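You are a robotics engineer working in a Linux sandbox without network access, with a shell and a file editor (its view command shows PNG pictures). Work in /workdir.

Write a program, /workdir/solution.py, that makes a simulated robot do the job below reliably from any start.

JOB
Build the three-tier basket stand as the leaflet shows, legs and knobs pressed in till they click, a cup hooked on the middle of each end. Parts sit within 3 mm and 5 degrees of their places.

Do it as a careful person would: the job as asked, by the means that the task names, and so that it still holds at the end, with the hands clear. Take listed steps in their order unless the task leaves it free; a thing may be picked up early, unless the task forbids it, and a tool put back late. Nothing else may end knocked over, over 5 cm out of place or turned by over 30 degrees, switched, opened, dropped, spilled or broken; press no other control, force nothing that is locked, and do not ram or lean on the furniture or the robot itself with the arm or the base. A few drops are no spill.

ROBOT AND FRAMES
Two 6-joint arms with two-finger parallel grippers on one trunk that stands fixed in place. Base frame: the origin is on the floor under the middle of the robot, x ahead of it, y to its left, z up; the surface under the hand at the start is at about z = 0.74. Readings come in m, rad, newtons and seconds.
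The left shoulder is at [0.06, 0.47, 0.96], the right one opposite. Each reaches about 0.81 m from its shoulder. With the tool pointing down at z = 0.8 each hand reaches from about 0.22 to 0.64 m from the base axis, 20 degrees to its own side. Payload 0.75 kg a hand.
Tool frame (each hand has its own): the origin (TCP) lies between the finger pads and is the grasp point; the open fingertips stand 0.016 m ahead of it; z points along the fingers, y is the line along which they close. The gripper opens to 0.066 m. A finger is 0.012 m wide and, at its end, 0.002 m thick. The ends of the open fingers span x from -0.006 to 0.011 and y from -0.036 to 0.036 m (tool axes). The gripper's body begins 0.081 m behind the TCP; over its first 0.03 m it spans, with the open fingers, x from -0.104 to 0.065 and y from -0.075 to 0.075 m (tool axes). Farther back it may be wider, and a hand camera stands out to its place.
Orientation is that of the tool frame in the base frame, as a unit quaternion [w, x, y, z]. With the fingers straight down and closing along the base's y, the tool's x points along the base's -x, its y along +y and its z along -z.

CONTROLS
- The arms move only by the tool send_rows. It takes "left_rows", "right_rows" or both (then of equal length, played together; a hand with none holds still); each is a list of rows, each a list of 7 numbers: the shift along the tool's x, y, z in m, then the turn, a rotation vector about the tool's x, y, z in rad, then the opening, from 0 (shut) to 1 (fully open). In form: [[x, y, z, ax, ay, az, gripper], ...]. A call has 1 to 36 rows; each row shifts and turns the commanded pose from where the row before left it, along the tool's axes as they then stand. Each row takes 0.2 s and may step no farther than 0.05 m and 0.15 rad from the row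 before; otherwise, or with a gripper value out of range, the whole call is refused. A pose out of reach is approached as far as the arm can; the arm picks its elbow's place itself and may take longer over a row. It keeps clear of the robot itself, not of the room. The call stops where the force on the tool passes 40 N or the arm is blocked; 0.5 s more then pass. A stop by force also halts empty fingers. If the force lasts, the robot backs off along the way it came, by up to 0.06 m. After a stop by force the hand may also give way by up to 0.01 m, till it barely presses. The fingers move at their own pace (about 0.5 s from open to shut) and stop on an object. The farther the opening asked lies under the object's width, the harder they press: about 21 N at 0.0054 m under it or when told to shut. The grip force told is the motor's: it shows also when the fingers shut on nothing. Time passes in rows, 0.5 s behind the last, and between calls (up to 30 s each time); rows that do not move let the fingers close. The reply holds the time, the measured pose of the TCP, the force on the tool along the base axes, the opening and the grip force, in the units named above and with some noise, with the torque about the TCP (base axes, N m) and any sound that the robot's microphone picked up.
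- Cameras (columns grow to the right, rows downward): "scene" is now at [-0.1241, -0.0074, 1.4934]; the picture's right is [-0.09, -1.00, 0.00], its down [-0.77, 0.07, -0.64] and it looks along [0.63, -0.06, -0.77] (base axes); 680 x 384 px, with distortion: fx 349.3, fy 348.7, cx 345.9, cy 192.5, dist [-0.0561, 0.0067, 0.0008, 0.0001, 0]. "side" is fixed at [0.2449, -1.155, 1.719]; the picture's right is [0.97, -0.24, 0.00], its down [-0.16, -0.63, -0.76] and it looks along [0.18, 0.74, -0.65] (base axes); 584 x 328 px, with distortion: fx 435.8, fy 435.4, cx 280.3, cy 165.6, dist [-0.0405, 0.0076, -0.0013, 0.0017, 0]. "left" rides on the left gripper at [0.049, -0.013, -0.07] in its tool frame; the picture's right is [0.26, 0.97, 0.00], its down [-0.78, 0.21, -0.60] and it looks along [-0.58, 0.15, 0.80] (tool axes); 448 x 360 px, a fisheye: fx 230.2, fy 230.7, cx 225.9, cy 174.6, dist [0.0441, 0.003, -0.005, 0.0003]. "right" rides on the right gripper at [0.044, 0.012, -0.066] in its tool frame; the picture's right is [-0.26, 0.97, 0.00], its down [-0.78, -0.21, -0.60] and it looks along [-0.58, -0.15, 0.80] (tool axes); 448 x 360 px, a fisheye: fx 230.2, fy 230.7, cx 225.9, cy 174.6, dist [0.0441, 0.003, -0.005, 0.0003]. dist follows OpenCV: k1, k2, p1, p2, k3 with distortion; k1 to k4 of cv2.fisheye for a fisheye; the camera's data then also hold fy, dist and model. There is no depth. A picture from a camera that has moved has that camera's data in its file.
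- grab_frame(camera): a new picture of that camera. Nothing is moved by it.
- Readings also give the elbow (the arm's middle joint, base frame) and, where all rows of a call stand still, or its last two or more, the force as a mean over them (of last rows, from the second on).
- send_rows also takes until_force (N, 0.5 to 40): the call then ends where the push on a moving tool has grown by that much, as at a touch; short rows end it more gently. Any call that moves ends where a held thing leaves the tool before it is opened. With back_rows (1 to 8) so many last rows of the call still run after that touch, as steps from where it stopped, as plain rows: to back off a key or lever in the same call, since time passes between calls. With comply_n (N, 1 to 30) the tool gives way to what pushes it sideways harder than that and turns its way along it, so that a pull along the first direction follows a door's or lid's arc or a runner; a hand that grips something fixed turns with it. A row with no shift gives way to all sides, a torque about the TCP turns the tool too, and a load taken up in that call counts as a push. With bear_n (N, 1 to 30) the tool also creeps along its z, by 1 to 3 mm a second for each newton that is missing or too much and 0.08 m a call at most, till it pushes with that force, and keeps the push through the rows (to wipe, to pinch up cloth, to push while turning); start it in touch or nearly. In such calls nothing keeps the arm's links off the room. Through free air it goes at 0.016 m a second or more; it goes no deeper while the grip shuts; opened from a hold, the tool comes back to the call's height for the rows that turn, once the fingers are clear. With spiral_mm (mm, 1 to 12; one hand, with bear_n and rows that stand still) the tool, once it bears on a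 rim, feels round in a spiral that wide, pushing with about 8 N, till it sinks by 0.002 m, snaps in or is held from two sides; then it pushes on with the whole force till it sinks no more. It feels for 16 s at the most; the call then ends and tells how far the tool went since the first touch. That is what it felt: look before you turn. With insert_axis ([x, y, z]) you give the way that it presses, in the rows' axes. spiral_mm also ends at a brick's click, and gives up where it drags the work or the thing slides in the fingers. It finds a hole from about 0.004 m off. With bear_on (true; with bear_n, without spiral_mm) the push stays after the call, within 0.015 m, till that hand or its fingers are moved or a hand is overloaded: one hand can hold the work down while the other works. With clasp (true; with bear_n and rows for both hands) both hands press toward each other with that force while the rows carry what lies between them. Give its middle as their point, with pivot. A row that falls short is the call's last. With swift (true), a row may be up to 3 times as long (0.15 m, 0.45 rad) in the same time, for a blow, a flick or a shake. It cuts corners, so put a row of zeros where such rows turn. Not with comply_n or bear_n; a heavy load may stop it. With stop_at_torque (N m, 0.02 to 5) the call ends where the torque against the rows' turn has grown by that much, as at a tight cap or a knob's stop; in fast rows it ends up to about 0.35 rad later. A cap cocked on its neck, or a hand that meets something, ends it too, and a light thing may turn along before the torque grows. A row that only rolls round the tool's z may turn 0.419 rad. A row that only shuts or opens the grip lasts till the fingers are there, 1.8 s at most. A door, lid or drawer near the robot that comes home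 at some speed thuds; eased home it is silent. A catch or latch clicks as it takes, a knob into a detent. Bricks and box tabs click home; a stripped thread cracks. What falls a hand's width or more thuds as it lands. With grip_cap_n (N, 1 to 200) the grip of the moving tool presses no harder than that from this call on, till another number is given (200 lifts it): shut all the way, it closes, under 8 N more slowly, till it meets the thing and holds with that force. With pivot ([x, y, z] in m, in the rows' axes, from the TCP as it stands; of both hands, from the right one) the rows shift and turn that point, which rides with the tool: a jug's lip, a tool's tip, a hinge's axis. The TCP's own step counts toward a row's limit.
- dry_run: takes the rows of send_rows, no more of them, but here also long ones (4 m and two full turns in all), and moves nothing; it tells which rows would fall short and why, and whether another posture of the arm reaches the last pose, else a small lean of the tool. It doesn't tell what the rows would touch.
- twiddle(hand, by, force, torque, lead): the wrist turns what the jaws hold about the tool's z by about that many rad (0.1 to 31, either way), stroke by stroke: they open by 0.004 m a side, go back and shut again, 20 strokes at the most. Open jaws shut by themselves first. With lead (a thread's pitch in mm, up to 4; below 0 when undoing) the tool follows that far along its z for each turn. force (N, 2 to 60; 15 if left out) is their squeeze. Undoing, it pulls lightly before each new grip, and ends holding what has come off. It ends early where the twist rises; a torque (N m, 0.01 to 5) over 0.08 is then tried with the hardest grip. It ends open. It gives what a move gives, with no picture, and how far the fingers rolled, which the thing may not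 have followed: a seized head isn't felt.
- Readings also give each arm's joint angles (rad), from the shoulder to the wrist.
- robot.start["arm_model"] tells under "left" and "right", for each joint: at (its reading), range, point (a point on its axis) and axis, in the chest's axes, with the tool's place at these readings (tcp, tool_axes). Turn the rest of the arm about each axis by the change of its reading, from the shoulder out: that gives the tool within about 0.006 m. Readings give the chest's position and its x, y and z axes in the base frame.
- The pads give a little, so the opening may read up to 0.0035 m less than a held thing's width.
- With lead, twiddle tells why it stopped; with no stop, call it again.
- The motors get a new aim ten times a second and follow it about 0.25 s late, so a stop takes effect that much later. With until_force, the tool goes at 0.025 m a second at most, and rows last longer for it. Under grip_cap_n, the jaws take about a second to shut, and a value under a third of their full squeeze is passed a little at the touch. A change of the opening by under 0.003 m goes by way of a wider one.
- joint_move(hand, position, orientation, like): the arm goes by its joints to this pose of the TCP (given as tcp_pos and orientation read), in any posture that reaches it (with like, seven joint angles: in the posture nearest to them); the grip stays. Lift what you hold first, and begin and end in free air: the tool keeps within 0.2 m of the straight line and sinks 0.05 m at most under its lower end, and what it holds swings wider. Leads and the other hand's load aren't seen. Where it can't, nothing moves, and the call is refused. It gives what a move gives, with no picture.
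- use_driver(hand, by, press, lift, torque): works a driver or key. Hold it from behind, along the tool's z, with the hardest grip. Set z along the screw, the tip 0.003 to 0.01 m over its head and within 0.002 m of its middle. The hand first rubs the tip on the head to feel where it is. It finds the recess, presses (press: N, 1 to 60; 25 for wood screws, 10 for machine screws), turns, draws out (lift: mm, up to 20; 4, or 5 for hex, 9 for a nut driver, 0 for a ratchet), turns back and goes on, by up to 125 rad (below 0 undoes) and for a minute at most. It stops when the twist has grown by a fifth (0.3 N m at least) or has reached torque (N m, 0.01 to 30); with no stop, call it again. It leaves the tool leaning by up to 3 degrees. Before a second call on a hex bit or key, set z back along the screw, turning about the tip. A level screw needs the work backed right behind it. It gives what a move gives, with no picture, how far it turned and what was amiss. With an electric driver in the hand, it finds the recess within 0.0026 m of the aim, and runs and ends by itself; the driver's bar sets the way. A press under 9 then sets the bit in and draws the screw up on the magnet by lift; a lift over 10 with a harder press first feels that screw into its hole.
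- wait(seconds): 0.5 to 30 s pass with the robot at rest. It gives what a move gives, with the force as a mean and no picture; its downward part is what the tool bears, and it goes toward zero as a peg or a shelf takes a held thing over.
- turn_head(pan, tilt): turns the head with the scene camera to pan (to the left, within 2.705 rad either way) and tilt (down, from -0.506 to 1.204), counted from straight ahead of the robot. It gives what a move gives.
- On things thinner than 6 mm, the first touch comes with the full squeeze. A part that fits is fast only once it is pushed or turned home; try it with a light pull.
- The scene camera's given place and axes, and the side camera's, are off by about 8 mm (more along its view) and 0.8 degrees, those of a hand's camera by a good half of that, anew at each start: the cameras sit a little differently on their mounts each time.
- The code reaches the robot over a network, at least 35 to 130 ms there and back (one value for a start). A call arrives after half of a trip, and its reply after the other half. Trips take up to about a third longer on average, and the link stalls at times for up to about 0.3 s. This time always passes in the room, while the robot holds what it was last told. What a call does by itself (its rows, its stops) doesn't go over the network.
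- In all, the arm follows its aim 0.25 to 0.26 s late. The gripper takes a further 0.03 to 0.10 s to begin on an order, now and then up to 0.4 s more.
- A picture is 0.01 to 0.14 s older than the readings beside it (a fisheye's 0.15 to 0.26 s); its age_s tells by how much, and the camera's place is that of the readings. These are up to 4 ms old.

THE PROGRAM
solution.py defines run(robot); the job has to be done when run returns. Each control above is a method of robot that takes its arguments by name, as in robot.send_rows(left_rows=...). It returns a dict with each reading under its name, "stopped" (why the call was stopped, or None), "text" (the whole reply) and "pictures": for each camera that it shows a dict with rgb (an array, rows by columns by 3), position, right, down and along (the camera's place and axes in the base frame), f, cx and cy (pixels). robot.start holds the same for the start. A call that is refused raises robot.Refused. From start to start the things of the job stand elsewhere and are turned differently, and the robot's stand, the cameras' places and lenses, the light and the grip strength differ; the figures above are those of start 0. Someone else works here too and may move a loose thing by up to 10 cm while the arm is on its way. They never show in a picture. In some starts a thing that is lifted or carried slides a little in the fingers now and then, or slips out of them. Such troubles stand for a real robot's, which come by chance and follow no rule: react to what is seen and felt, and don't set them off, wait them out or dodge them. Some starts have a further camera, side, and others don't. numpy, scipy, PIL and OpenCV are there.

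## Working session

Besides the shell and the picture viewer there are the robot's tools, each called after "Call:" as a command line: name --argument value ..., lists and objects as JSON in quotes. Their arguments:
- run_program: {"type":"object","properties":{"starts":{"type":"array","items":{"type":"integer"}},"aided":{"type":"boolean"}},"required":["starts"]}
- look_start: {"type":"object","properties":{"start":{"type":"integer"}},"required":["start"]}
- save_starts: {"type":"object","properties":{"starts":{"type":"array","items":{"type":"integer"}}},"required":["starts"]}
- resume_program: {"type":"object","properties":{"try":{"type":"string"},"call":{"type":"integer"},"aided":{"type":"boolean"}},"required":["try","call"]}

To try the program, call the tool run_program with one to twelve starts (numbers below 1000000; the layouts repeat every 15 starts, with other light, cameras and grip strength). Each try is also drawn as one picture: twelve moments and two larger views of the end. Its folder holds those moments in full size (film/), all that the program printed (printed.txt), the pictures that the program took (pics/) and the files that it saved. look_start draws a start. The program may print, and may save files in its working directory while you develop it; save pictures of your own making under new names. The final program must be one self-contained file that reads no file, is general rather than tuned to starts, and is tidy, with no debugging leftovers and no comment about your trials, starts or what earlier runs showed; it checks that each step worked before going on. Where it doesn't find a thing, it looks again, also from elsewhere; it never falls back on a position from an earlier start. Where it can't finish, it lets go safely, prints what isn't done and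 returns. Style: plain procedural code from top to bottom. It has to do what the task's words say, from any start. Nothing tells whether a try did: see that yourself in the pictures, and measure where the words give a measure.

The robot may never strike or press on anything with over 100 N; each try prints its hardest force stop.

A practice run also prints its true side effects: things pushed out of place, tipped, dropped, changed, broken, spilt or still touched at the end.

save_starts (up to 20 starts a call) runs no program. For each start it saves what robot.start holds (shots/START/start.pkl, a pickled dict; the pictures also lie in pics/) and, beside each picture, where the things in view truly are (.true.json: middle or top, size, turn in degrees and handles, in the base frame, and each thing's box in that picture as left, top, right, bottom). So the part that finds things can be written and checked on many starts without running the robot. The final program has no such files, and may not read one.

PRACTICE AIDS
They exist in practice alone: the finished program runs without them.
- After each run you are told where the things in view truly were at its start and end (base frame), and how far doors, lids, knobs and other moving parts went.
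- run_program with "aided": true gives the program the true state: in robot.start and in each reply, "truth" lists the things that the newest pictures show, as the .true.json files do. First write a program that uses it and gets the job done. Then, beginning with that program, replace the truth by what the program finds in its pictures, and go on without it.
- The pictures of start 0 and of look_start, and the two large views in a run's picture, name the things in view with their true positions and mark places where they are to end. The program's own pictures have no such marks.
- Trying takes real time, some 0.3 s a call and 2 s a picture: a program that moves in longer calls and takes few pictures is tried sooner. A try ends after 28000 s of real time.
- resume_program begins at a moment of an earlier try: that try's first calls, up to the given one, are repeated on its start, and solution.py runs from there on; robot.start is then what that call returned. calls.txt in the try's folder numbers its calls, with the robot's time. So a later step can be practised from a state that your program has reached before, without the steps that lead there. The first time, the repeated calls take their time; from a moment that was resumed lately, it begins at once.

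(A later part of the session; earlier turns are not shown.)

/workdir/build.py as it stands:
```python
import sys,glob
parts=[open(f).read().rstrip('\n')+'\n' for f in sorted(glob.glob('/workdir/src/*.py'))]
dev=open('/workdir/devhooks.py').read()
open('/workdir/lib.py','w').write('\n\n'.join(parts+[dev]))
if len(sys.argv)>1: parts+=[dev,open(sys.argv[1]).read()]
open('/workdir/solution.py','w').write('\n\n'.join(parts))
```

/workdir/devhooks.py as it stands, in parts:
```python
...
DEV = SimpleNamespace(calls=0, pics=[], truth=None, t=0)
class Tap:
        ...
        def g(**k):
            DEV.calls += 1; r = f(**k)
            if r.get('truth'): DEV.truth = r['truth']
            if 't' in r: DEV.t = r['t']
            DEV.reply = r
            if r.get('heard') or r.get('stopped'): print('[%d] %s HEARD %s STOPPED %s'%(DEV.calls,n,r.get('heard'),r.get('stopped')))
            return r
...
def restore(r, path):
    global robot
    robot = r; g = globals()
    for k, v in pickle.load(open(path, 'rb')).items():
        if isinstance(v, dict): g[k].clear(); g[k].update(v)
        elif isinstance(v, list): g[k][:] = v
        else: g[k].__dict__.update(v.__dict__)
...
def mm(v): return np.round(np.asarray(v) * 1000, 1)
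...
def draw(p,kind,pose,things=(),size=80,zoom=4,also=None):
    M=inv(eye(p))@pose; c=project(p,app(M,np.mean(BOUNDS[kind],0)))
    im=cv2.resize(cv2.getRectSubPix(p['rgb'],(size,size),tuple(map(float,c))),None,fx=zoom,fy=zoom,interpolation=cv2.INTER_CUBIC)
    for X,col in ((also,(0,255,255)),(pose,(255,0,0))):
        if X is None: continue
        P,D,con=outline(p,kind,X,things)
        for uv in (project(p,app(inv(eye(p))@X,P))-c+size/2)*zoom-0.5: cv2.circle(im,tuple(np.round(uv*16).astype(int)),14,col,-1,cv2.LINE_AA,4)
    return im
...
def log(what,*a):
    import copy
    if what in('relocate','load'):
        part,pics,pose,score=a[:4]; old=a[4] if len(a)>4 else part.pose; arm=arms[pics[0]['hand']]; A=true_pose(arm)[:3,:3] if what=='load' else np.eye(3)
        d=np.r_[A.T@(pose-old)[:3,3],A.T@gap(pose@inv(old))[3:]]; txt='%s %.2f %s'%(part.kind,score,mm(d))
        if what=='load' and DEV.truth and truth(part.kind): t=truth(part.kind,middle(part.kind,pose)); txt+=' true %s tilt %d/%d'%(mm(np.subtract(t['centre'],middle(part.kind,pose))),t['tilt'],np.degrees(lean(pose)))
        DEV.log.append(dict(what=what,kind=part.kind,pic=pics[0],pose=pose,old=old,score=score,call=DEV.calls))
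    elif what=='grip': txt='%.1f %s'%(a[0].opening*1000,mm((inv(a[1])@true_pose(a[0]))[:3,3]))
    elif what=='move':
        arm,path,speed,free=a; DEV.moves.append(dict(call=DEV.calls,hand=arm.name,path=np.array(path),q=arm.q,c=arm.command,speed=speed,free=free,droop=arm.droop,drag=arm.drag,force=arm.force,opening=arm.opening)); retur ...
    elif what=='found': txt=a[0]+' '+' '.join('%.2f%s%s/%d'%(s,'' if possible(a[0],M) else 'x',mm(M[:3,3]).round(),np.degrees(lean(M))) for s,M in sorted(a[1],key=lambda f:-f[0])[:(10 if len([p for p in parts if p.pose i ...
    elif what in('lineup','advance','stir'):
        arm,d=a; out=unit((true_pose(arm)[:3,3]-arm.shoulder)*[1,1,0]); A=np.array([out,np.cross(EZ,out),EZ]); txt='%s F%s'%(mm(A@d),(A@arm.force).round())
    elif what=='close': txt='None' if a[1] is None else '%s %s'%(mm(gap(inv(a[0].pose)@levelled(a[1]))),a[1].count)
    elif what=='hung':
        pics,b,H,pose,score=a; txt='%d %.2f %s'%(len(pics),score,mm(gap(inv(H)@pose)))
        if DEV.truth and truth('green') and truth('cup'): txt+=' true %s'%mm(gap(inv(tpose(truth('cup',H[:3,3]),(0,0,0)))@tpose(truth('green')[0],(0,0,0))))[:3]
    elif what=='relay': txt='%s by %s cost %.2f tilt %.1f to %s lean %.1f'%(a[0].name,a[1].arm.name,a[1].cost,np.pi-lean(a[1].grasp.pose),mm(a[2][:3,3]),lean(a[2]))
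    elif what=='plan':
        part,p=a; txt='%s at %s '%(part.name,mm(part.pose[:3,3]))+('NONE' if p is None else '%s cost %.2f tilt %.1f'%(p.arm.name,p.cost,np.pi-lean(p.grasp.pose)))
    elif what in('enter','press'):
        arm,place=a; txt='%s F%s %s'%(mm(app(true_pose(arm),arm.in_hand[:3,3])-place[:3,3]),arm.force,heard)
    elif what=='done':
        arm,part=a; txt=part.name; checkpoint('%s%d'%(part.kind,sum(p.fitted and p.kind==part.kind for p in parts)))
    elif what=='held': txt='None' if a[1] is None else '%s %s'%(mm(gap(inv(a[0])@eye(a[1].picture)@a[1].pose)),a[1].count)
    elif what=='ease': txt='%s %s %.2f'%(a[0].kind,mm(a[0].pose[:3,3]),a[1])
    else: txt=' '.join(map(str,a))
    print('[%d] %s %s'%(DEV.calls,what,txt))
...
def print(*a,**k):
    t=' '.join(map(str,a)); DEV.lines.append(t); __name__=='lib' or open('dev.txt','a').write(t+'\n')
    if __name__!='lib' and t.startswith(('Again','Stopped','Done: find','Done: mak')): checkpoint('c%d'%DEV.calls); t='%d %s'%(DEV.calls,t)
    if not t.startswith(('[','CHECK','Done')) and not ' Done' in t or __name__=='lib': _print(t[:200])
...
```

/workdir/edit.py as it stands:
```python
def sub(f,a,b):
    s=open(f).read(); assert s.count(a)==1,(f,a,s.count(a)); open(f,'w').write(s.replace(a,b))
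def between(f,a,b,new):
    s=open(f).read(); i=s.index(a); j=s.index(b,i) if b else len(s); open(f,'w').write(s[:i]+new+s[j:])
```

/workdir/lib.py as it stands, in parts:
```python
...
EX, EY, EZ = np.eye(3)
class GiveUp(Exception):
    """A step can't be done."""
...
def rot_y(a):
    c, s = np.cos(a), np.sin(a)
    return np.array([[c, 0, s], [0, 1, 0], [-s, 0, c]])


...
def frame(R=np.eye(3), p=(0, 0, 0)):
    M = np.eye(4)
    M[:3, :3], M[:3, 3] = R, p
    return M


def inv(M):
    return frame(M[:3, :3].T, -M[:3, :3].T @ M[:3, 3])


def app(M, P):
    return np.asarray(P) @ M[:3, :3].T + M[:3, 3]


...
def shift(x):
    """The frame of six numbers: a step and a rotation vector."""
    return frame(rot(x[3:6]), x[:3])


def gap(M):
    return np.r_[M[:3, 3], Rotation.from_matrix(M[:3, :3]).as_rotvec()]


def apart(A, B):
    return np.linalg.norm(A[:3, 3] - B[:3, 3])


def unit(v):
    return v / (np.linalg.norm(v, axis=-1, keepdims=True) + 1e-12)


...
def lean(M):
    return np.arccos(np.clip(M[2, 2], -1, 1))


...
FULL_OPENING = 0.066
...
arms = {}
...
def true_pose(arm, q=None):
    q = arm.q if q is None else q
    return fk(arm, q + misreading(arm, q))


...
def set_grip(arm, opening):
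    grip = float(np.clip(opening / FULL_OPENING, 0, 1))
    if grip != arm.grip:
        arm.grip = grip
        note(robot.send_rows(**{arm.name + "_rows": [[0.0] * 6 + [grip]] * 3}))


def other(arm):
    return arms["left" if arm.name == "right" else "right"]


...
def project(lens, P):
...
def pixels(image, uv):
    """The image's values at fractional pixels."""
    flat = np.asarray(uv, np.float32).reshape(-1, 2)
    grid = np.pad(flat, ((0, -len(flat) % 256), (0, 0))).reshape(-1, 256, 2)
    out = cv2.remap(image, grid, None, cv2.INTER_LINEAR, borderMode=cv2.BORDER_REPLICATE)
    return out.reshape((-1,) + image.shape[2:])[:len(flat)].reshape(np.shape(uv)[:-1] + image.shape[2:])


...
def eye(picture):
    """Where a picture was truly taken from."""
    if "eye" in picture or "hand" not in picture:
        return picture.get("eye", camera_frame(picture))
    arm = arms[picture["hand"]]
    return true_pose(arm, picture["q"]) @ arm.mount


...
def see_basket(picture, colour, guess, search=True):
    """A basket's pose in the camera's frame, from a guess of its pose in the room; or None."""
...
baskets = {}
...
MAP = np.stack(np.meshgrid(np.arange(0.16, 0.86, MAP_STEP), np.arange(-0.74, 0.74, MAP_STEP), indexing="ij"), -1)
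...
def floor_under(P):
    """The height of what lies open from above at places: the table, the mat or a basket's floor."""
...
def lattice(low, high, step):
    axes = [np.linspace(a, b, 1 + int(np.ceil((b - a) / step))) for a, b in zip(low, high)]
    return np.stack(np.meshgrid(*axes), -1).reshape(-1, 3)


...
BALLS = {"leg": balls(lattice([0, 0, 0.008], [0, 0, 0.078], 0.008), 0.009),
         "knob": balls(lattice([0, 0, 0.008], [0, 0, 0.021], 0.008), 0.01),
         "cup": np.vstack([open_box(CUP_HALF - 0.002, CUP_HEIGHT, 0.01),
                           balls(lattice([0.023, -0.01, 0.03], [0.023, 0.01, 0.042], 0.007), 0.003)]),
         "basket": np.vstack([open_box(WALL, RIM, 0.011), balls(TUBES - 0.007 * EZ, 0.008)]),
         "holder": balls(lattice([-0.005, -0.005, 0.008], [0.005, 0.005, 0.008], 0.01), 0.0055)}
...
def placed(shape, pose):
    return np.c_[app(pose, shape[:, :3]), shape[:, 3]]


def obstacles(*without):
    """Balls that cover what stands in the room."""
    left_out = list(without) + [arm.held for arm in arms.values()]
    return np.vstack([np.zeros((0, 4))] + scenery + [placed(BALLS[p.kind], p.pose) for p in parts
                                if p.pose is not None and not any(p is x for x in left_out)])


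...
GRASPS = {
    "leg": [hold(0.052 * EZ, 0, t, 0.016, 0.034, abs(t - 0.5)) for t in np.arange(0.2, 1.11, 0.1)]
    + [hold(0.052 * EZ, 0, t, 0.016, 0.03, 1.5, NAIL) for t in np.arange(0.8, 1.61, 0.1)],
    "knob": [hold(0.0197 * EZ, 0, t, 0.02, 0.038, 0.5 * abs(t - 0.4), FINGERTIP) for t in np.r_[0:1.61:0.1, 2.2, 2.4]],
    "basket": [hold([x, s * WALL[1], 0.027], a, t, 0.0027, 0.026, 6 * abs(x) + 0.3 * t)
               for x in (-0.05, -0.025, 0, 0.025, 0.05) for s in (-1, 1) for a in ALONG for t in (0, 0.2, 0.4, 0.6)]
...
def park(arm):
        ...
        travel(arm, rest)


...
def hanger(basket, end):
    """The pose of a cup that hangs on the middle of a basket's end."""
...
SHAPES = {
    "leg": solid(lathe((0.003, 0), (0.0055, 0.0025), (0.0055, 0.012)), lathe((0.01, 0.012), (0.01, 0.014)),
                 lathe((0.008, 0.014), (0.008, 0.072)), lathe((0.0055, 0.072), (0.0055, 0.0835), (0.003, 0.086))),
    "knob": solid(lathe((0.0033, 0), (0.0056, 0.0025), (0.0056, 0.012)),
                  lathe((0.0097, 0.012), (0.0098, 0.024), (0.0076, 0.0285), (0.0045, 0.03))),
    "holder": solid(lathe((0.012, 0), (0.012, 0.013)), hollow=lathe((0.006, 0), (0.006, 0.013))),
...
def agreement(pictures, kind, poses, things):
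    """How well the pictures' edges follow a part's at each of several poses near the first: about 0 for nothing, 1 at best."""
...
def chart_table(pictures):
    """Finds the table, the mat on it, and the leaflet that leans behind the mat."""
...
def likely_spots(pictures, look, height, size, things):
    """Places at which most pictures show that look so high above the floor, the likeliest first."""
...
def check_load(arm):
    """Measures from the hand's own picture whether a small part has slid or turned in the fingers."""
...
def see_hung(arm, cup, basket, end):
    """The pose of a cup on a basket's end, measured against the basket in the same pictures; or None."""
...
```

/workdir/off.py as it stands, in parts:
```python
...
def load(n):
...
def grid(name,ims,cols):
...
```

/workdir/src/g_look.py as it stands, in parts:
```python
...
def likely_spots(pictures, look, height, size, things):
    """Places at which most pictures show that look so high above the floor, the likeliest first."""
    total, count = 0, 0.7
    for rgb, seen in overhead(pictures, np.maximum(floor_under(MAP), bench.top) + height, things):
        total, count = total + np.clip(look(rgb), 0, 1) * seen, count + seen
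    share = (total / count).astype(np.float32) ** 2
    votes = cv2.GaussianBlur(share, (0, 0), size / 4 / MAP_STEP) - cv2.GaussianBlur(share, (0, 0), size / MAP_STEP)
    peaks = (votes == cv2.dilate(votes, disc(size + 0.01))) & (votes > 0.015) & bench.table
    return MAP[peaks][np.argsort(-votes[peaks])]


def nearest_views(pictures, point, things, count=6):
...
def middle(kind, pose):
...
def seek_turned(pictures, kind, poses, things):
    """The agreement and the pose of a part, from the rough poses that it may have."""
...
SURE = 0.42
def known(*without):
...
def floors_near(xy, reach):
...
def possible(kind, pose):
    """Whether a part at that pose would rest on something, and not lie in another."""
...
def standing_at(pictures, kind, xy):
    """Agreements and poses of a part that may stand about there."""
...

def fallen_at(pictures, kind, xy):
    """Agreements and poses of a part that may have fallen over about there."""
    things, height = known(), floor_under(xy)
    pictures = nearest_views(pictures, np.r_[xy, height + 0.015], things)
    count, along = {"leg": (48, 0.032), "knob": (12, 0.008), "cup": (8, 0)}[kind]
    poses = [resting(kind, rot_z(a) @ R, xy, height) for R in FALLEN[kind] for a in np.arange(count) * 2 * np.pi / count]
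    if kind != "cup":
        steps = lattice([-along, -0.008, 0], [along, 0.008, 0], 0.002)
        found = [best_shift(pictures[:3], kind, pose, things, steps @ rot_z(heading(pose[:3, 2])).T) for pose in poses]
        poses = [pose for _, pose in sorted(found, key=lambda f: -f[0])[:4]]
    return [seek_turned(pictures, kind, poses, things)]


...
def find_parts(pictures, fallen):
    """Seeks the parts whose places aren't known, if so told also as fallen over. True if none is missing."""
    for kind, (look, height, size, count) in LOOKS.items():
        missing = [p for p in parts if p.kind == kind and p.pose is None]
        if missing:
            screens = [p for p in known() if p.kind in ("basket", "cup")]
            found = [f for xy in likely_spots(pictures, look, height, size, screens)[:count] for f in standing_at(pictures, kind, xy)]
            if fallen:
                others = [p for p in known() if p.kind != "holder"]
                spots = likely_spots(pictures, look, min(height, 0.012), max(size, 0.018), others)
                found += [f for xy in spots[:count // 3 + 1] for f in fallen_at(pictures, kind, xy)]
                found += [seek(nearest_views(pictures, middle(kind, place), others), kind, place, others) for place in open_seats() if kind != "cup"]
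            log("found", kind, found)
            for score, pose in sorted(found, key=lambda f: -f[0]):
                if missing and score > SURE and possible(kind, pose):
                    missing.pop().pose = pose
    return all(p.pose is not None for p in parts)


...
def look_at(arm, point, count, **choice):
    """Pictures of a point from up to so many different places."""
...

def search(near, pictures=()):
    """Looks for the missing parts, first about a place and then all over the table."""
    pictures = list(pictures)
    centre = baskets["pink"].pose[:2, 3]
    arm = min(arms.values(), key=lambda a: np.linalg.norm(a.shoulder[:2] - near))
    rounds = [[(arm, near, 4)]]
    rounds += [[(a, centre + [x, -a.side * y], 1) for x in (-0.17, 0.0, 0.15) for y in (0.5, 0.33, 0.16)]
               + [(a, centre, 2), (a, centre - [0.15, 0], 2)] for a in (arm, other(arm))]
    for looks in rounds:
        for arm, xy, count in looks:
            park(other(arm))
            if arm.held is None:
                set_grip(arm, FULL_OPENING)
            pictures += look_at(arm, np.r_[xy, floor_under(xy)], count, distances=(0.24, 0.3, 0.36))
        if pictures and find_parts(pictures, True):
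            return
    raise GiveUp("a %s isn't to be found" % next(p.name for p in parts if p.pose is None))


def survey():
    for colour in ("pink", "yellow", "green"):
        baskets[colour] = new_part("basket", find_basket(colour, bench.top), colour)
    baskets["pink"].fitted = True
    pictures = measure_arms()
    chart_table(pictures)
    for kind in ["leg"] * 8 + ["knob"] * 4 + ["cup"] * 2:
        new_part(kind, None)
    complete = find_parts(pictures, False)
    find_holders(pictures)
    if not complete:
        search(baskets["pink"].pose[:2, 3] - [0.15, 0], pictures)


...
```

```bash
cd /workdir; python3 - <<'E'
from edit import *
f='src/g_look.py'
between(f,'''    P = app(pose, SHAPES[kind].samples[:, 0])
    lowest''','def standing_at','''    above = app(pose, SHAPES[kind].samples[:, 0])[:, 2].min() - floors_near(middle(kind, pose)[:2], 0.02)
    own, room = placed(BALLS[kind], pose), obstacles(*[p for p in parts if p.kind == "holder"])
    depth = own[:, None, 3] + room[:, 3] - np.linalg.norm(own[:, None, :3] - room[:, :3], axis=2)
    sunk, overlap = (0.012, 0.003) if kind == "cup" else (0.006, 0.007)
    return np.any((above > -sunk) & (above < 0.012)) and depth.max() < overlap


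''')
E
python3 build.py; python3 t_survey.py 1 5 8 0 > tmp/s1.txt 2>&1 & python3 t_survey.py 1 10 3 14 > tmp/s2.txt 2>&1; wait; cat tmp/s1.txt tmp/s2.txt | cut -c1-330
```

```text
[0] found leg 0.71[ 568. -147.  750.]/0 0.70[566. 145. 750.]/0 0.68[ 568. -194.  751.]/0 0.67[565. 191. 750.]/0 0.66[565. 238. 750.]/0 0.63[565. 286. 749.]/0 0.63[ 296. -261.  739.]/59 0.61[ 569. -242.  751.]/0 0.46[ 296. -213.  740.]/43 0.46[ 570. -289.  751.]/0
[0] found cup 0.76[ 524. -388.  747.]/17 0.74[636. 369. 739.]/15 0.70[ 524. -399.  786.]/166 0.69[621. 365. 762.]/95 0.18x[ 690. -192.  736.]/4 0.17x[715. -69. 735.]/8
[0] found knob 0.76[523. 140. 748.]/0 0.68[290. 135. 739.]/0 0.65[ 513. -135.  749.]/0 0.51[290. 133. 773.]/173 0.48[290. 133. 747.]/0 0.46x[ 300. -230.  738.]/0 0.36x[ 300. -231.  746.]/0 0.33x[ 846. -252.  748.]/84 0.30[562.  90. 770.]/0 0.29[441.  89. 772.]/0
5 False maxerr 271.5 tilt 60 holders 12 85s
[0] found leg 0.71[ 524. -444.  753.]/0 0.69[521. 129. 754.]/0 0.68[ 524. -302.  753.]/0 0.68[ 524. -350.  752.]/0 0.63[ 524. -397.  752.]/0 0.63[521.  82. 754.]/0 0.63[524. -11. 752.]/0 0.63[522.  36. 753.]/0 0.43x[ 216. -346.  734.]/89 0.41x[ 635. -161.  744.]/71
[0] found cup 0.82[385. 300. 743.]/1 0.81[382. 298. 785.]/174 0.81[ 553. -535.  751.]/1 0.66[ 555. -536.  793.]/178 0.21x[ 672. -260.  741.]/15 0.18x[ 671. -148.  734.]/4
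[0] found knob 0.83[ 361. -108.  750.]/0 0.77[ 286. -160.  751.]/0 0.77[479.   9. 751.]/0 0.72[ 339. -252.  751.]/0 0.48[ 680. -261.  745.]/0 0.45x[ 520. -396.  747.]/0 0.32[ 398. -249.  773.]/0 0.27[ 288. -157.  742.]/0 0.26x[ 639. -260.  744.]/0 0.25x[ 642. -142.  744.]/0
8 True maxerr 8.5 tilt 174 holders 12 82s
[0] found leg 0.72[562.  84. 751.]/0 0.71[ 564. -396.  749.]/0 0.69[561. 131. 752.]/0 0.68[562.  37. 750.]/0 0.66[ 563. -302.  749.]/0 0.66[ 563. -350.  749.]/0 0.62[ 563. -255.  750.]/0 0.57[562. 178. 751.]/0 0.51x[ 254. -321.  734.]/94 0.44x[ 718. -306.  737.]/88
[0] found cup 0.86[662. 278. 782.]/172 0.83[ 506. -570.  738.]/1 0.81[ 505. -570.  778.]/178 0.80[663. 277. 740.]/1 0.29x[ 726. -334.  745.]/8 0.20x[ 730. -209.  722.]/4
[0] found knob 0.85[445.  24. 748.]/0 0.72[398. -61. 748.]/0 0.69[ 308. -243.  748.]/0 0.66[595. -99. 748.]/3 0.64[ 596. -100.  748.]/0 0.42[ 763. -329.  738.]/0 0.41x[552.  34. 749.]/0 0.37[ 437. -201.  770.]/0 0.34[436. -18. 770.]/0 0.29x[823.  74. 745.]/80
0 True maxerr 9.4 tilt 172 holders 12 84s
[0] found leg 0.70[568. 180. 756.]/0 0.70[ 572. -299.  753.]/0 0.70[569.  86. 754.]/0 0.66[ 572. -252.  753.]/0 0.66[569. 134. 754.]/0 0.64[ 572. -346.  753.]/0 0.62[ 572. -394.  753.]/0 0.60[572.  40. 753.]/0 0.47x[ 268. -330.  742.]/98 0.40x[ 672. -300.  744.]/91
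[0] found cup 0.84[529. 237. 754.]/0 0.78[ 714. -413.  742.]/2 0.76[ 718. -411.  784.]/176 0.73[530. 236. 793.]/174 0.20x[ 713. -296.  742.]/2 0.18x[ 737. -181.  712.]/6
[0] found knob 0.82[ 471. -248.  751.]/0 0.79[380.  71. 752.]/0 0.76[448.  85. 751.]/0 0.74[310. -34. 742.]/0 0.74[310. -34. 742.]/0 0.69[311. -34. 742.]/2 0.49x[ 570. -393.  744.]/0 0.33[ 447. -198.  772.]/0 0.31[445. -16. 774.]/0 0.26[ 288. -369.  763.]/92
10 True maxerr 5.9 tilt 3 holders 12 83s
[0] found leg 0.71[565. 132. 753.]/0 0.69[566.  85. 752.]/0 0.67[ 564. -347.  752.]/0 0.67[ 565. -301.  752.]/0 0.66[ 564. -254.  752.]/0 0.63[565. 180. 753.]/0 0.62[ 565. -207.  752.]/0 0.57[567. 226. 751.]/0 0.48x[ 256. -168.  737.]/86 0.39x[675.  63. 754.]/93
[0] found cup 0.80[ 614. -462.  782.]/170 0.79[677. 351. 741.]/2 0.78[ 617. -462.  739.]/3 0.69[658. 349. 758.]/83 0.14x[ 680. -254.  736.]/12 0.14x[ 695. -159.  731.]/7
[0] found knob 0.67[331.  66. 750.]/0 0.67[610. -58. 749.]/0 0.64[300. 166. 741.]/0 0.64[300. 166. 741.]/0 0.61[300. 117. 742.]/0 0.60[299. 117. 742.]/4 0.60[300. 117. 741.]/0 0.59[299. 166. 741.]/0 0.42x[ 560. -152.  763.]/0 0.33x[623. -51. 729.]/10
3 True maxerr 8.2 tilt 170 holders 12 78s
[0] found leg 0.74[564. 178. 752.]/0 0.73[ 566. -301.  751.]/0 0.71[ 566. -349.  750.]/0 0.69[565.  37. 752.]/0 0.68[564. 131. 752.]/0 0.66[564.  84. 752.]/0 0.65[ 566. -396.  749.]/0 0.65[ 566. -255.  750.]/0 0.43[ 293. -337.  740.]/0 0.43[ 318. -213.  780.]/116
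[0] found cup 0.81[594. 287. 747.]/12 0.80[ 663. -560.  780.]/176 0.78[ 661. -558.  738.]/0 0.75[594. 298. 787.]/166 0.19x[706. -55. 736.]/4 0.19x[ 689. -201.  746.]/5
[0] found knob 0.71[ 290. -339.  740.]/6 0.71[ 292. -337.  740.]/0 0.65[358.  24. 749.]/0 0.61[ 312. -232.  748.]/0 0.55[ 292. -338.  746.]/0 0.53[ 602. -128.  748.]/0 0.52x[561.  84. 744.]/0 0.49x[561. 131. 745.]/0 0.46x[561. 186. 749.]/0 0.45[ 301. -270.  756.]/91
14 True maxerr 6.5 tilt 176 holders 12 81s
```

```bash
cd /workdir; python3 - <<'E'
from edit import *
f='src/g_look.py'
sub(f,'''def fallen_at(''','''def paleness(pictures, kind, pose):
    """How much whiter a part's place looks than what lies round it."""
    inner = app(pose, BALLS[kind][:, :3])
    outer = (inner[:, None] + 0.025 * np.array([EX, -EX, EY, -EY])).reshape(-1, 3)

    def white(picture, P, share):
        return np.percentile(pixels(picture["rgb"], project(picture, app(inv(eye(picture)), P))).min(1), share) + 5.0

    return np.median([white(p, inner, 30) / white(p, outer, 65) for p in pictures] or [0])


def fallen_at(''')
sub(f,'''        poses = [pose for _, pose in sorted(found, key=lambda f: -f[0])[:4]]
    return [seek_turned(pictures, kind, poses, things)]
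''','''        poses = [pose for _, pose in sorted(found, key=lambda f: -f[0]) if paleness(pictures[:3], kind, pose) > 1.1][:4]
    return [seek_turned(pictures, kind, poses, things)] if poses else []
''')
sub(f,'''            log("found", kind, found)
            for score, pose in sorted(found, key=lambda f: -f[0]):
''','''            log("found", kind, found)
            for score, pose in sorted(found, key=lambda f: 0.05 * (lean(f[1]) > 0.5) - f[0]):
''')
between(f,'def search(','def survey','''def inspect(part):
    """Takes a closer look at a part that was found again, to tell which way up it lies."""
    centre = middle(part.kind, part.pose)
    arm = min(arms.values(), key=lambda a: np.linalg.norm(a.shoulder - centre))
    park(other(arm))
    pictures = list(look_at(arm, centre, 4, distances=(0.15, 0.18, 0.22)))
    pose, part.pose = part.pose, None
    found = standing_at(pictures, part.kind, centre[:2]) + fallen_at(pictures, part.kind, centre[:2])
    found.append(seek_turned(nearest_views(pictures, centre, known()), part.kind, [pose], known()))
    log("found", part.kind, found)
    found = [(score - 0.03 * (lean(M) > 0.5), M) for score, M in found if score > SURE and possible(part.kind, M)]
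    part.pose = max(found, key=lambda f: f[0], default=(0, pose))[1]


def search(near, pictures=()):
    """Looks for the missing parts, first about a place and then all over the table."""
    pictures, missing = list(pictures), [p for p in parts if p.pose is None]
    centre = baskets["pink"].pose[:2, 3]
    arm = min(arms.values(), key=lambda a: np.linalg.norm(a.shoulder[:2] - near))
    rounds = [[(arm, near, 4)]]
    rounds += [[(a, centre + [x, -a.side * y], 1) for x in (-0.17, 0.0, 0.15) for y in (0.5, 0.33, 0.16)]
               + [(a, centre, 2), (a, centre - [0.15, 0], 2)] for a in (arm, other(arm))]
    for looks in rounds:
        for arm, xy, count in looks:
            park(other(arm))
            if arm.held is None:
                set_grip(arm, FULL_OPENING)
            pictures += look_at(arm, np.r_[xy, floor_under(xy)], count, distances=(0.24, 0.3, 0.36))
        if pictures and find_parts(pictures, True):
            for part in missing:
                inspect(part)
            return
    raise GiveUp("a %s isn't to be found" % next(p.name for p in parts if p.pose is None))


''')
E
python3 build.py; cat > t9.py <<'E'
from off import *
import sys,time
lib.print=lambda *a:sys.stdout.write(' '.join(a)+'\n')
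restore(None,'runs/029_start3/ck_green.pkl'); P=pickle.load(open('runs/029_start3/pics.pkl','rb'))
for b in baskets.values(): b.fitted=True
k=[p for p in parts if p.kind=='knob'][0]
for hi in (550,572):
    k.pose=None; pics=[p for p in P if 544<=p['call']<=hi]; t=time.time(); print(len(pics),find_parts(pics,True),None if k.pose is None else mm(middle('knob',k.pose)),time.time()-t)
print([t for t in pics[0]['truth'] if 'knob' in t['name']][0])
E
python3 t9.py & python3 t_survey.py 1 5 > tmp/s1.txt 2>&1; wait; cut -c1-330 tmp/s1.txt
```

```text
[0] found knob 0.82x[300. 165. 740.]/0 0.82x[300. 165. 740.]/0 0.77x[333.  63. 750.]/5 0.75x[332.  64. 749.]/0
3 True [275.3  77.2 750.9] 5.015490531921387
[0] found knob 0.84x[300. 165. 741.]/0 0.83x[300. 165. 741.]/0 0.80x[332.  66. 750.]/0 0.70[283.  90. 752.]/93
14 True [275.3  77.3 750.8] 13.312721729278564
{'name': 'corner knob', 'centre': [0.299, 0.166, 0.755], 'size': [0.02, 0.02, 0.03], 'yaw': 67.0, 'tilt': 0, 'foot_top_z': [0.74, 0.77]}
[0] found leg 0.71[ 568. -147.  750.]/0 0.70[566. 145. 750.]/0 0.68[ 568. -194.  751.]/0 0.67[565. 191. 750.]/0 0.66[565. 238. 750.]/0 0.63[565. 286. 749.]/0 0.63[ 296. -261.  739.]/59 0.61[ 569. -242.  751.]/0 0.46[ 570. -289.  751.]/0 0.41[304. 108. 780.]/118
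[0] found cup 0.76[ 524. -388.  747.]/17 0.74[636. 369. 739.]/15 0.70[ 524. -399.  786.]/166 0.69[621. 365. 762.]/95 0.18x[ 690. -192.  736.]/4 0.17x[715. -69. 735.]/8
[0] found knob 0.76[523. 140. 748.]/0 0.68[290. 135. 739.]/0 0.65[ 513. -135.  749.]/0 0.51[290. 133. 773.]/173 0.48[290. 133. 747.]/0 0.46x[ 300. -230.  738.]/0 0.36x[ 300. -231.  746.]/0 0.30[562.  90. 770.]/0 0.29[441.  89. 772.]/0 0.26[563. -92. 771.]/0
5 False maxerr 271.5 tilt 60 holders 12 57s
```

```bash
cd /workdir; cat > t9.py <<'E'
from off import *
pics=load(5); baskets['pink'].fitted=True; chart_table(pics)
for xy in likely_spots(pics,whiteness,.012,.018,known())[:9]:
    for s,M in fallen_at(pics,'leg',xy):
        V=nearest_views(pics,np.r_[xy,.76],known()); print(mm(xy),'%.2f'%s,len(V),paleness(V,'leg',M),[round(agreement([p],'leg',[M],known())[0],2) for p in V])
        if s>.6: grid('tmp/a.png',[draw(p,'leg',M,known(),120,3) for p in V],3)
E
python3 t9.py
```

```text
[286. 139.] 0.41 3 1.8954022988505748 [np.float64(0.1), np.float64(0.6), np.float64(0.63)]
[ 664. -134.] 0.25 6 0.9196944644051528 [np.float64(0.2), np.float64(0.23), np.float64(0.23), np.float64(0.22), np.float64(0.33), np.float64(0.22)]
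[ 295. -248.] 0.63 1 1.348421052631579 [np.float64(0.63)]
```

View /workdir/tmp/a.png

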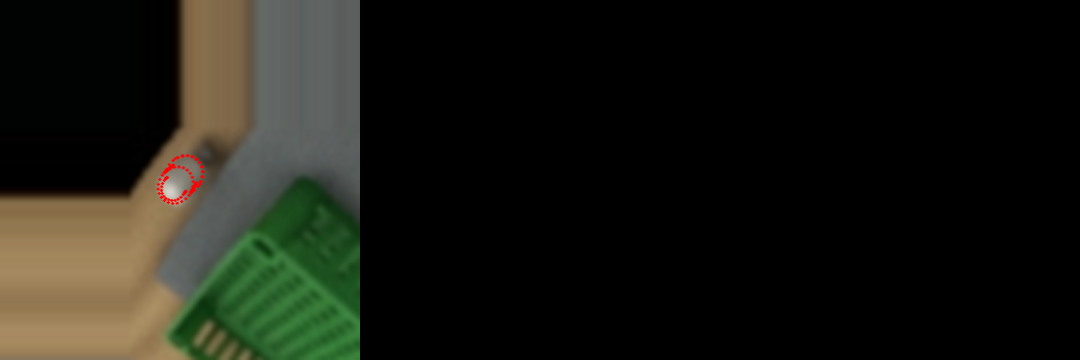

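```bash
cd /workdir; python3 - <<'E'
from edit import *
f='src/g_look.py'
sub(f,'''    count, along = {"leg"''','''    if len(pictures) < 2:
        return []
    count, along = {"leg"''')
sub(f,'''for p in pictures] or [0])''','''for p in pictures])''')
between(f,'def inspect(','def search(','''def inspect(part):
    """Takes a closer look at a part that was found again, to tell whether and how it lies there. Gives the pictures."""
    centre = middle(part.kind, part.pose)
    arm = min(arms.values(), key=lambda a: np.linalg.norm(a.shoulder - centre))
    park(other(arm))
    pictures = list(look_at(arm, centre, 4, distances=(0.15, 0.18, 0.22)))
    if len(nearest_views(pictures, centre, known(part))) > 1:
        pose, part.pose = part.pose, None
        found = standing_at(pictures, part.kind, centre[:2]) + fallen_at(pictures, part.kind, centre[:2])
        found.append(seek_turned(nearest_views(pictures, centre, known()), part.kind, [pose], known()))
        log("found", part.kind, found)
        found = [(score - 0.03 * (lean(M) > 0.5), M) for score, M in found if score > SURE and possible(part.kind, M)]
        part.pose = max(found, key=lambda f: f[0], default=(0, None))[1]
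    return pictures


''')
sub(f,'''    pictures, missing = list(pictures), [p for p in parts if p.pose is None]
    centre = baskets["pink"].pose[:2, 3]
''','''    pictures, centre = list(pictures), baskets["pink"].pose[:2, 3]
''')
sub(f,'''        if pictures and find_parts(pictures, True):
            for part in missing:
                inspect(part)
            return
''','''        missing = [p for p in parts if p.pose is None]
        find_parts(pictures, True)
        for part in missing:
            if part.pose is not None:
                pictures += inspect(part)
        if all(p.pose is not None for p in missing):
            return
''')
sub(f,'''    total, count = 0, 0.7
''','''    total, count = np.zeros(MAP.shape[:2]), 0.7
''')
E
python3 build.py; cat > t9.py <<'E'
from off import *
import sys
lib.print=lambda *a:None
out=[]
for run in ('029_start3','029_start0','025_start1','029_start9'):
    restore(None,f'runs/{run}/ck_survey.pkl'); L=pickle.load(open(f'runs/{run}/log.pkl','rb')); first=None; prev=None
    for e in L:
        if e['what']=='load':
            p=e['pic']; arm=arms[p['hand']]; arm.q=p['q']; tool=true_pose(arm)
            if prev=='relocate': first=inv(tool)@e['old']
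            k=e['kind']; g=min(GRASPS[k],key=lambda g:np.linalg.norm(gap(g.pose@first)*[1,1,1,.1,.1,.1]))
            arm.held=SimpleNamespace(kind=k,name=k); arm.grasp=g; arm.opening=g.width-.001; lib.snap=lambda a:p
            res=[]
            for d in ([0]*6,[0,0,.004,0,0,0],[0,0,0,0,.15,0]):
                A=tool@frame(p=g.at); A=frame(np.c_[-unit(np.cross(EZ,tool[:3,1])),tool[:3,1],np.cross(tool[:3,1],unit(np.cross(EZ,tool[:3,1])))],A[:3,3])
                arm.in_hand=arm.gripped=inv(tool)@A@shift(np.array(d,float))@inv(A)@tool@first
                check_load(arm); x=gap(inv(A)@tool@arm.in_hand@inv(first)@inv(tool)@A); foot=A[:3,:3].T@(tool@arm.in_hand-tool@first)[:3,3]; res.append(np.r_[foot,x[4]])
            out.append((k,np.array(res)*1000)); arm.held=None
        prev=e['what']
for k in('leg','knob','cup'):
    A=np.array([r for kk,r in out if kk==k]); print(k,len(A))
    for i in range(3): print('  mean',A[:,i].mean(0),'sd',A[:,i].std(0),'max',abs(A[:,i]).max(0))
E
python3 t9.py
```

```text
leg 88
  mean [-1.9  0.3 -0.2 32.3] sd [ 3.5  0.5  0.9 68.3] max [ 13.7   1.1   4.8 260. ]
  mean [-1.9  0.3 -0.1 34.8] sd [ 3.4  0.5  1.1 71.2] max [ 13.    1.1   4.3 254.2]
  mean [-2.6  0.2 -0.  48.9] sd [ 3.6  0.5  1.  69.9] max [ 15.7   1.6   3.7 292.7]
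knob 20
  mean [0.1 0.4 0.7 0. ] sd [0.2 0.7 0.8 0.1] max [0.6 1.3 2.  0.2]
  mean [0.1 0.4 0.7 0. ] sd [0.3 0.6 0.8 0.1] max [0.6 1.1 2.  0.2]
  mean [ -2.9   0.4   0.9 149.9] sd [0.2 0.6 0.8 0.2] max [  3.4   1.3   2.3 150.2]
cup 10
  mean [-0.2  1.1  0.7  0. ] sd [0.9 0.7 1.2 2. ] max [1.6 2.2 2.4 3.7]
  mean [-0.2  1.1  0.8  0. ] sd [0.8 0.8 1.2 1.8] max [1.3 2.2 2.4 3.2]
  mean [-0.2  1.   0.5 12.6] sd [ 2.6  0.8  1.4 77.3] max [  4.8   2.2   3.1 149.4]
```

```bash
cd /workdir; cat > t8.py <<'E'
from off import *
import sys
lib.print=lambda *a:sys.stdout.write(' '.join(a)+'\n')
restore(None,'runs/029_start3/ck_cups.pkl'); P=pickle.load(open('runs/029_start3/pics.pkl','rb')); b=baskets['green']
ims=[]
for calls in ((739,741),(785,787),(739,),(741,),(785,),(787,)):
    pics=[p for p in P if p['call'] in calls]; end=-1 if calls[0]<760 else 1; cup=min((p for p in parts if p.kind=='cup'),key=lambda p:apart(p.pose,hanger(b,end)))
    lib.look_at=lambda *a:pics; DEV.truth=pics[0]['truth']; pose=see_hung(None,cup,b,end)
    if len(calls)==1:
        p=pics[0]; s=see_basket(p,'green',b.pose); p=dict(p,eye=b.pose@inv(s.pose)); ims.append(draw(p,'cup',pose,known(cup),200,3,hanger(b,end)))
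grid('tmp/a.png',ims,2)
E
python3 t8.py
```

```text
[0] hung 2 0.78 [-0.3  2.4  0.5  0.  -3.3  0.1] true [-115.   -1.    7.]
[0] hung 2 0.77 [ 0.   0.7  1.  -0.7 -3.7 -1.3] true [-115.1   -0.     7. ]
[0] hung 1 0.79 [-0.1  2.2 -0.1  1.  -1.2  0.6] true [-115.   -1.    7.]
[0] hung 1 0.76 [-0.6  4.4  0.   0.6 -1.4  0.2] true [-115.   -1.    7.]
[0] hung 1 0.78 [-0.2  0.4  0.1 -0.7 -3.8 -1.4] true [-115.1   -0.     7. ]
[0] hung 1 0.75 [ 1.6 -0.8  0.4 -0.4 -8.6 -0.2] true [-115.1   -0.     7. ]
```

View /workdir/tmp/a.png

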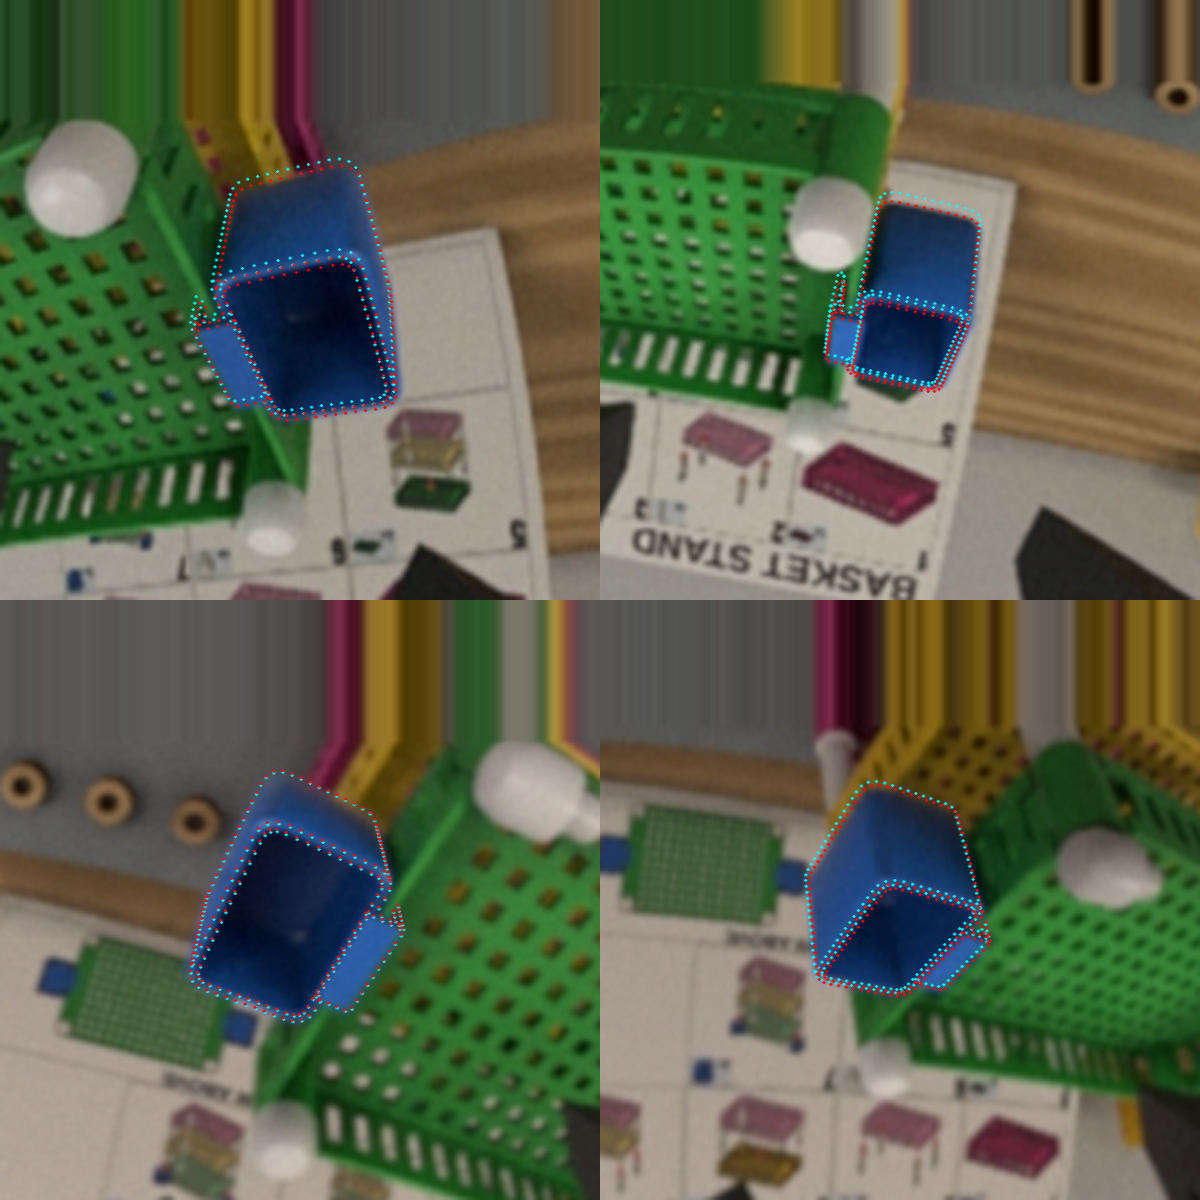

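```bash
cd /workdir; cat > t9.py <<'E'
from off import *
import sys
lib.print=lambda *a:None
ims=[]
for run in ('029_start3','029_start0','025_start1','029_start9'):
    restore(None,f'runs/{run}/ck_survey.pkl'); L=pickle.load(open(f'runs/{run}/log.pkl','rb')); first=None; prev=None
    for e in L:
        if e['what']=='load' and e['kind']=='leg':
            p=e['pic']; arm=arms[p['hand']]; arm.q=p['q']; tool=true_pose(arm)
            if prev=='relocate': first=inv(tool)@e['old']; n=0
            n+=1
            k=e['kind']; g=min(GRASPS[k],key=lambda g:np.linalg.norm(gap(g.pose@first)*[1,1,1,.1,.1,.1]))
            if n<=2:
                outward=unit(np.cross(EZ,tool[:3,1])); axes=frame(np.c_[-outward,tool[:3,1],np.cross(tool[:3,1],outward)],app(tool,g.at))
                steps=lattice([0,-.0015,-.012],[0,.0015,.004],.0005); steps=steps[np.argsort(np.linalg.norm(steps,axis=1))]; R=[];PP=[]
                for turn in np.arange(-4,5)*.08:
                    poses=[axes@frame(rot_y(turn),s)@inv(axes)@tool@first for s in steps]; m=agreement([p],k,poses,[])-8*np.linalg.norm(steps,axis=1); R.append(m.max()); PP.append(poses[m.argmax()])
                t=min([t for t in p['truth'] if 'leg' in t['name']],key=lambda t:np.linalg.norm(np.subtract(t['centre'],middle('leg',tool@first))))
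                if max(R)-R[4]>.06:
                    print(run,e['call'],p['hand'],n,'tilt %.1f'%(np.pi-lean(g.pose)),'true',t['tilt'],'model %.0f'%np.degrees(lean(tool@first)),np.round(np.array(R)*100).astype(int))
                    ims.append(draw(p,'leg',PP[int(np.argmax(R))],[],200,2,PP[4]))
        prev=e['what']
grid('tmp/a.png',ims[:6],3)
E
python3 t9.py
```

```text
029_start3 147 left 2 tilt 0.7 true 3 model 4 [31 40 39 41 49 59 50 39 24]
025_start1 129 right 2 tilt 0.8 true 2 model 0 [37 38 41 44 57 65 56 45 34]
```

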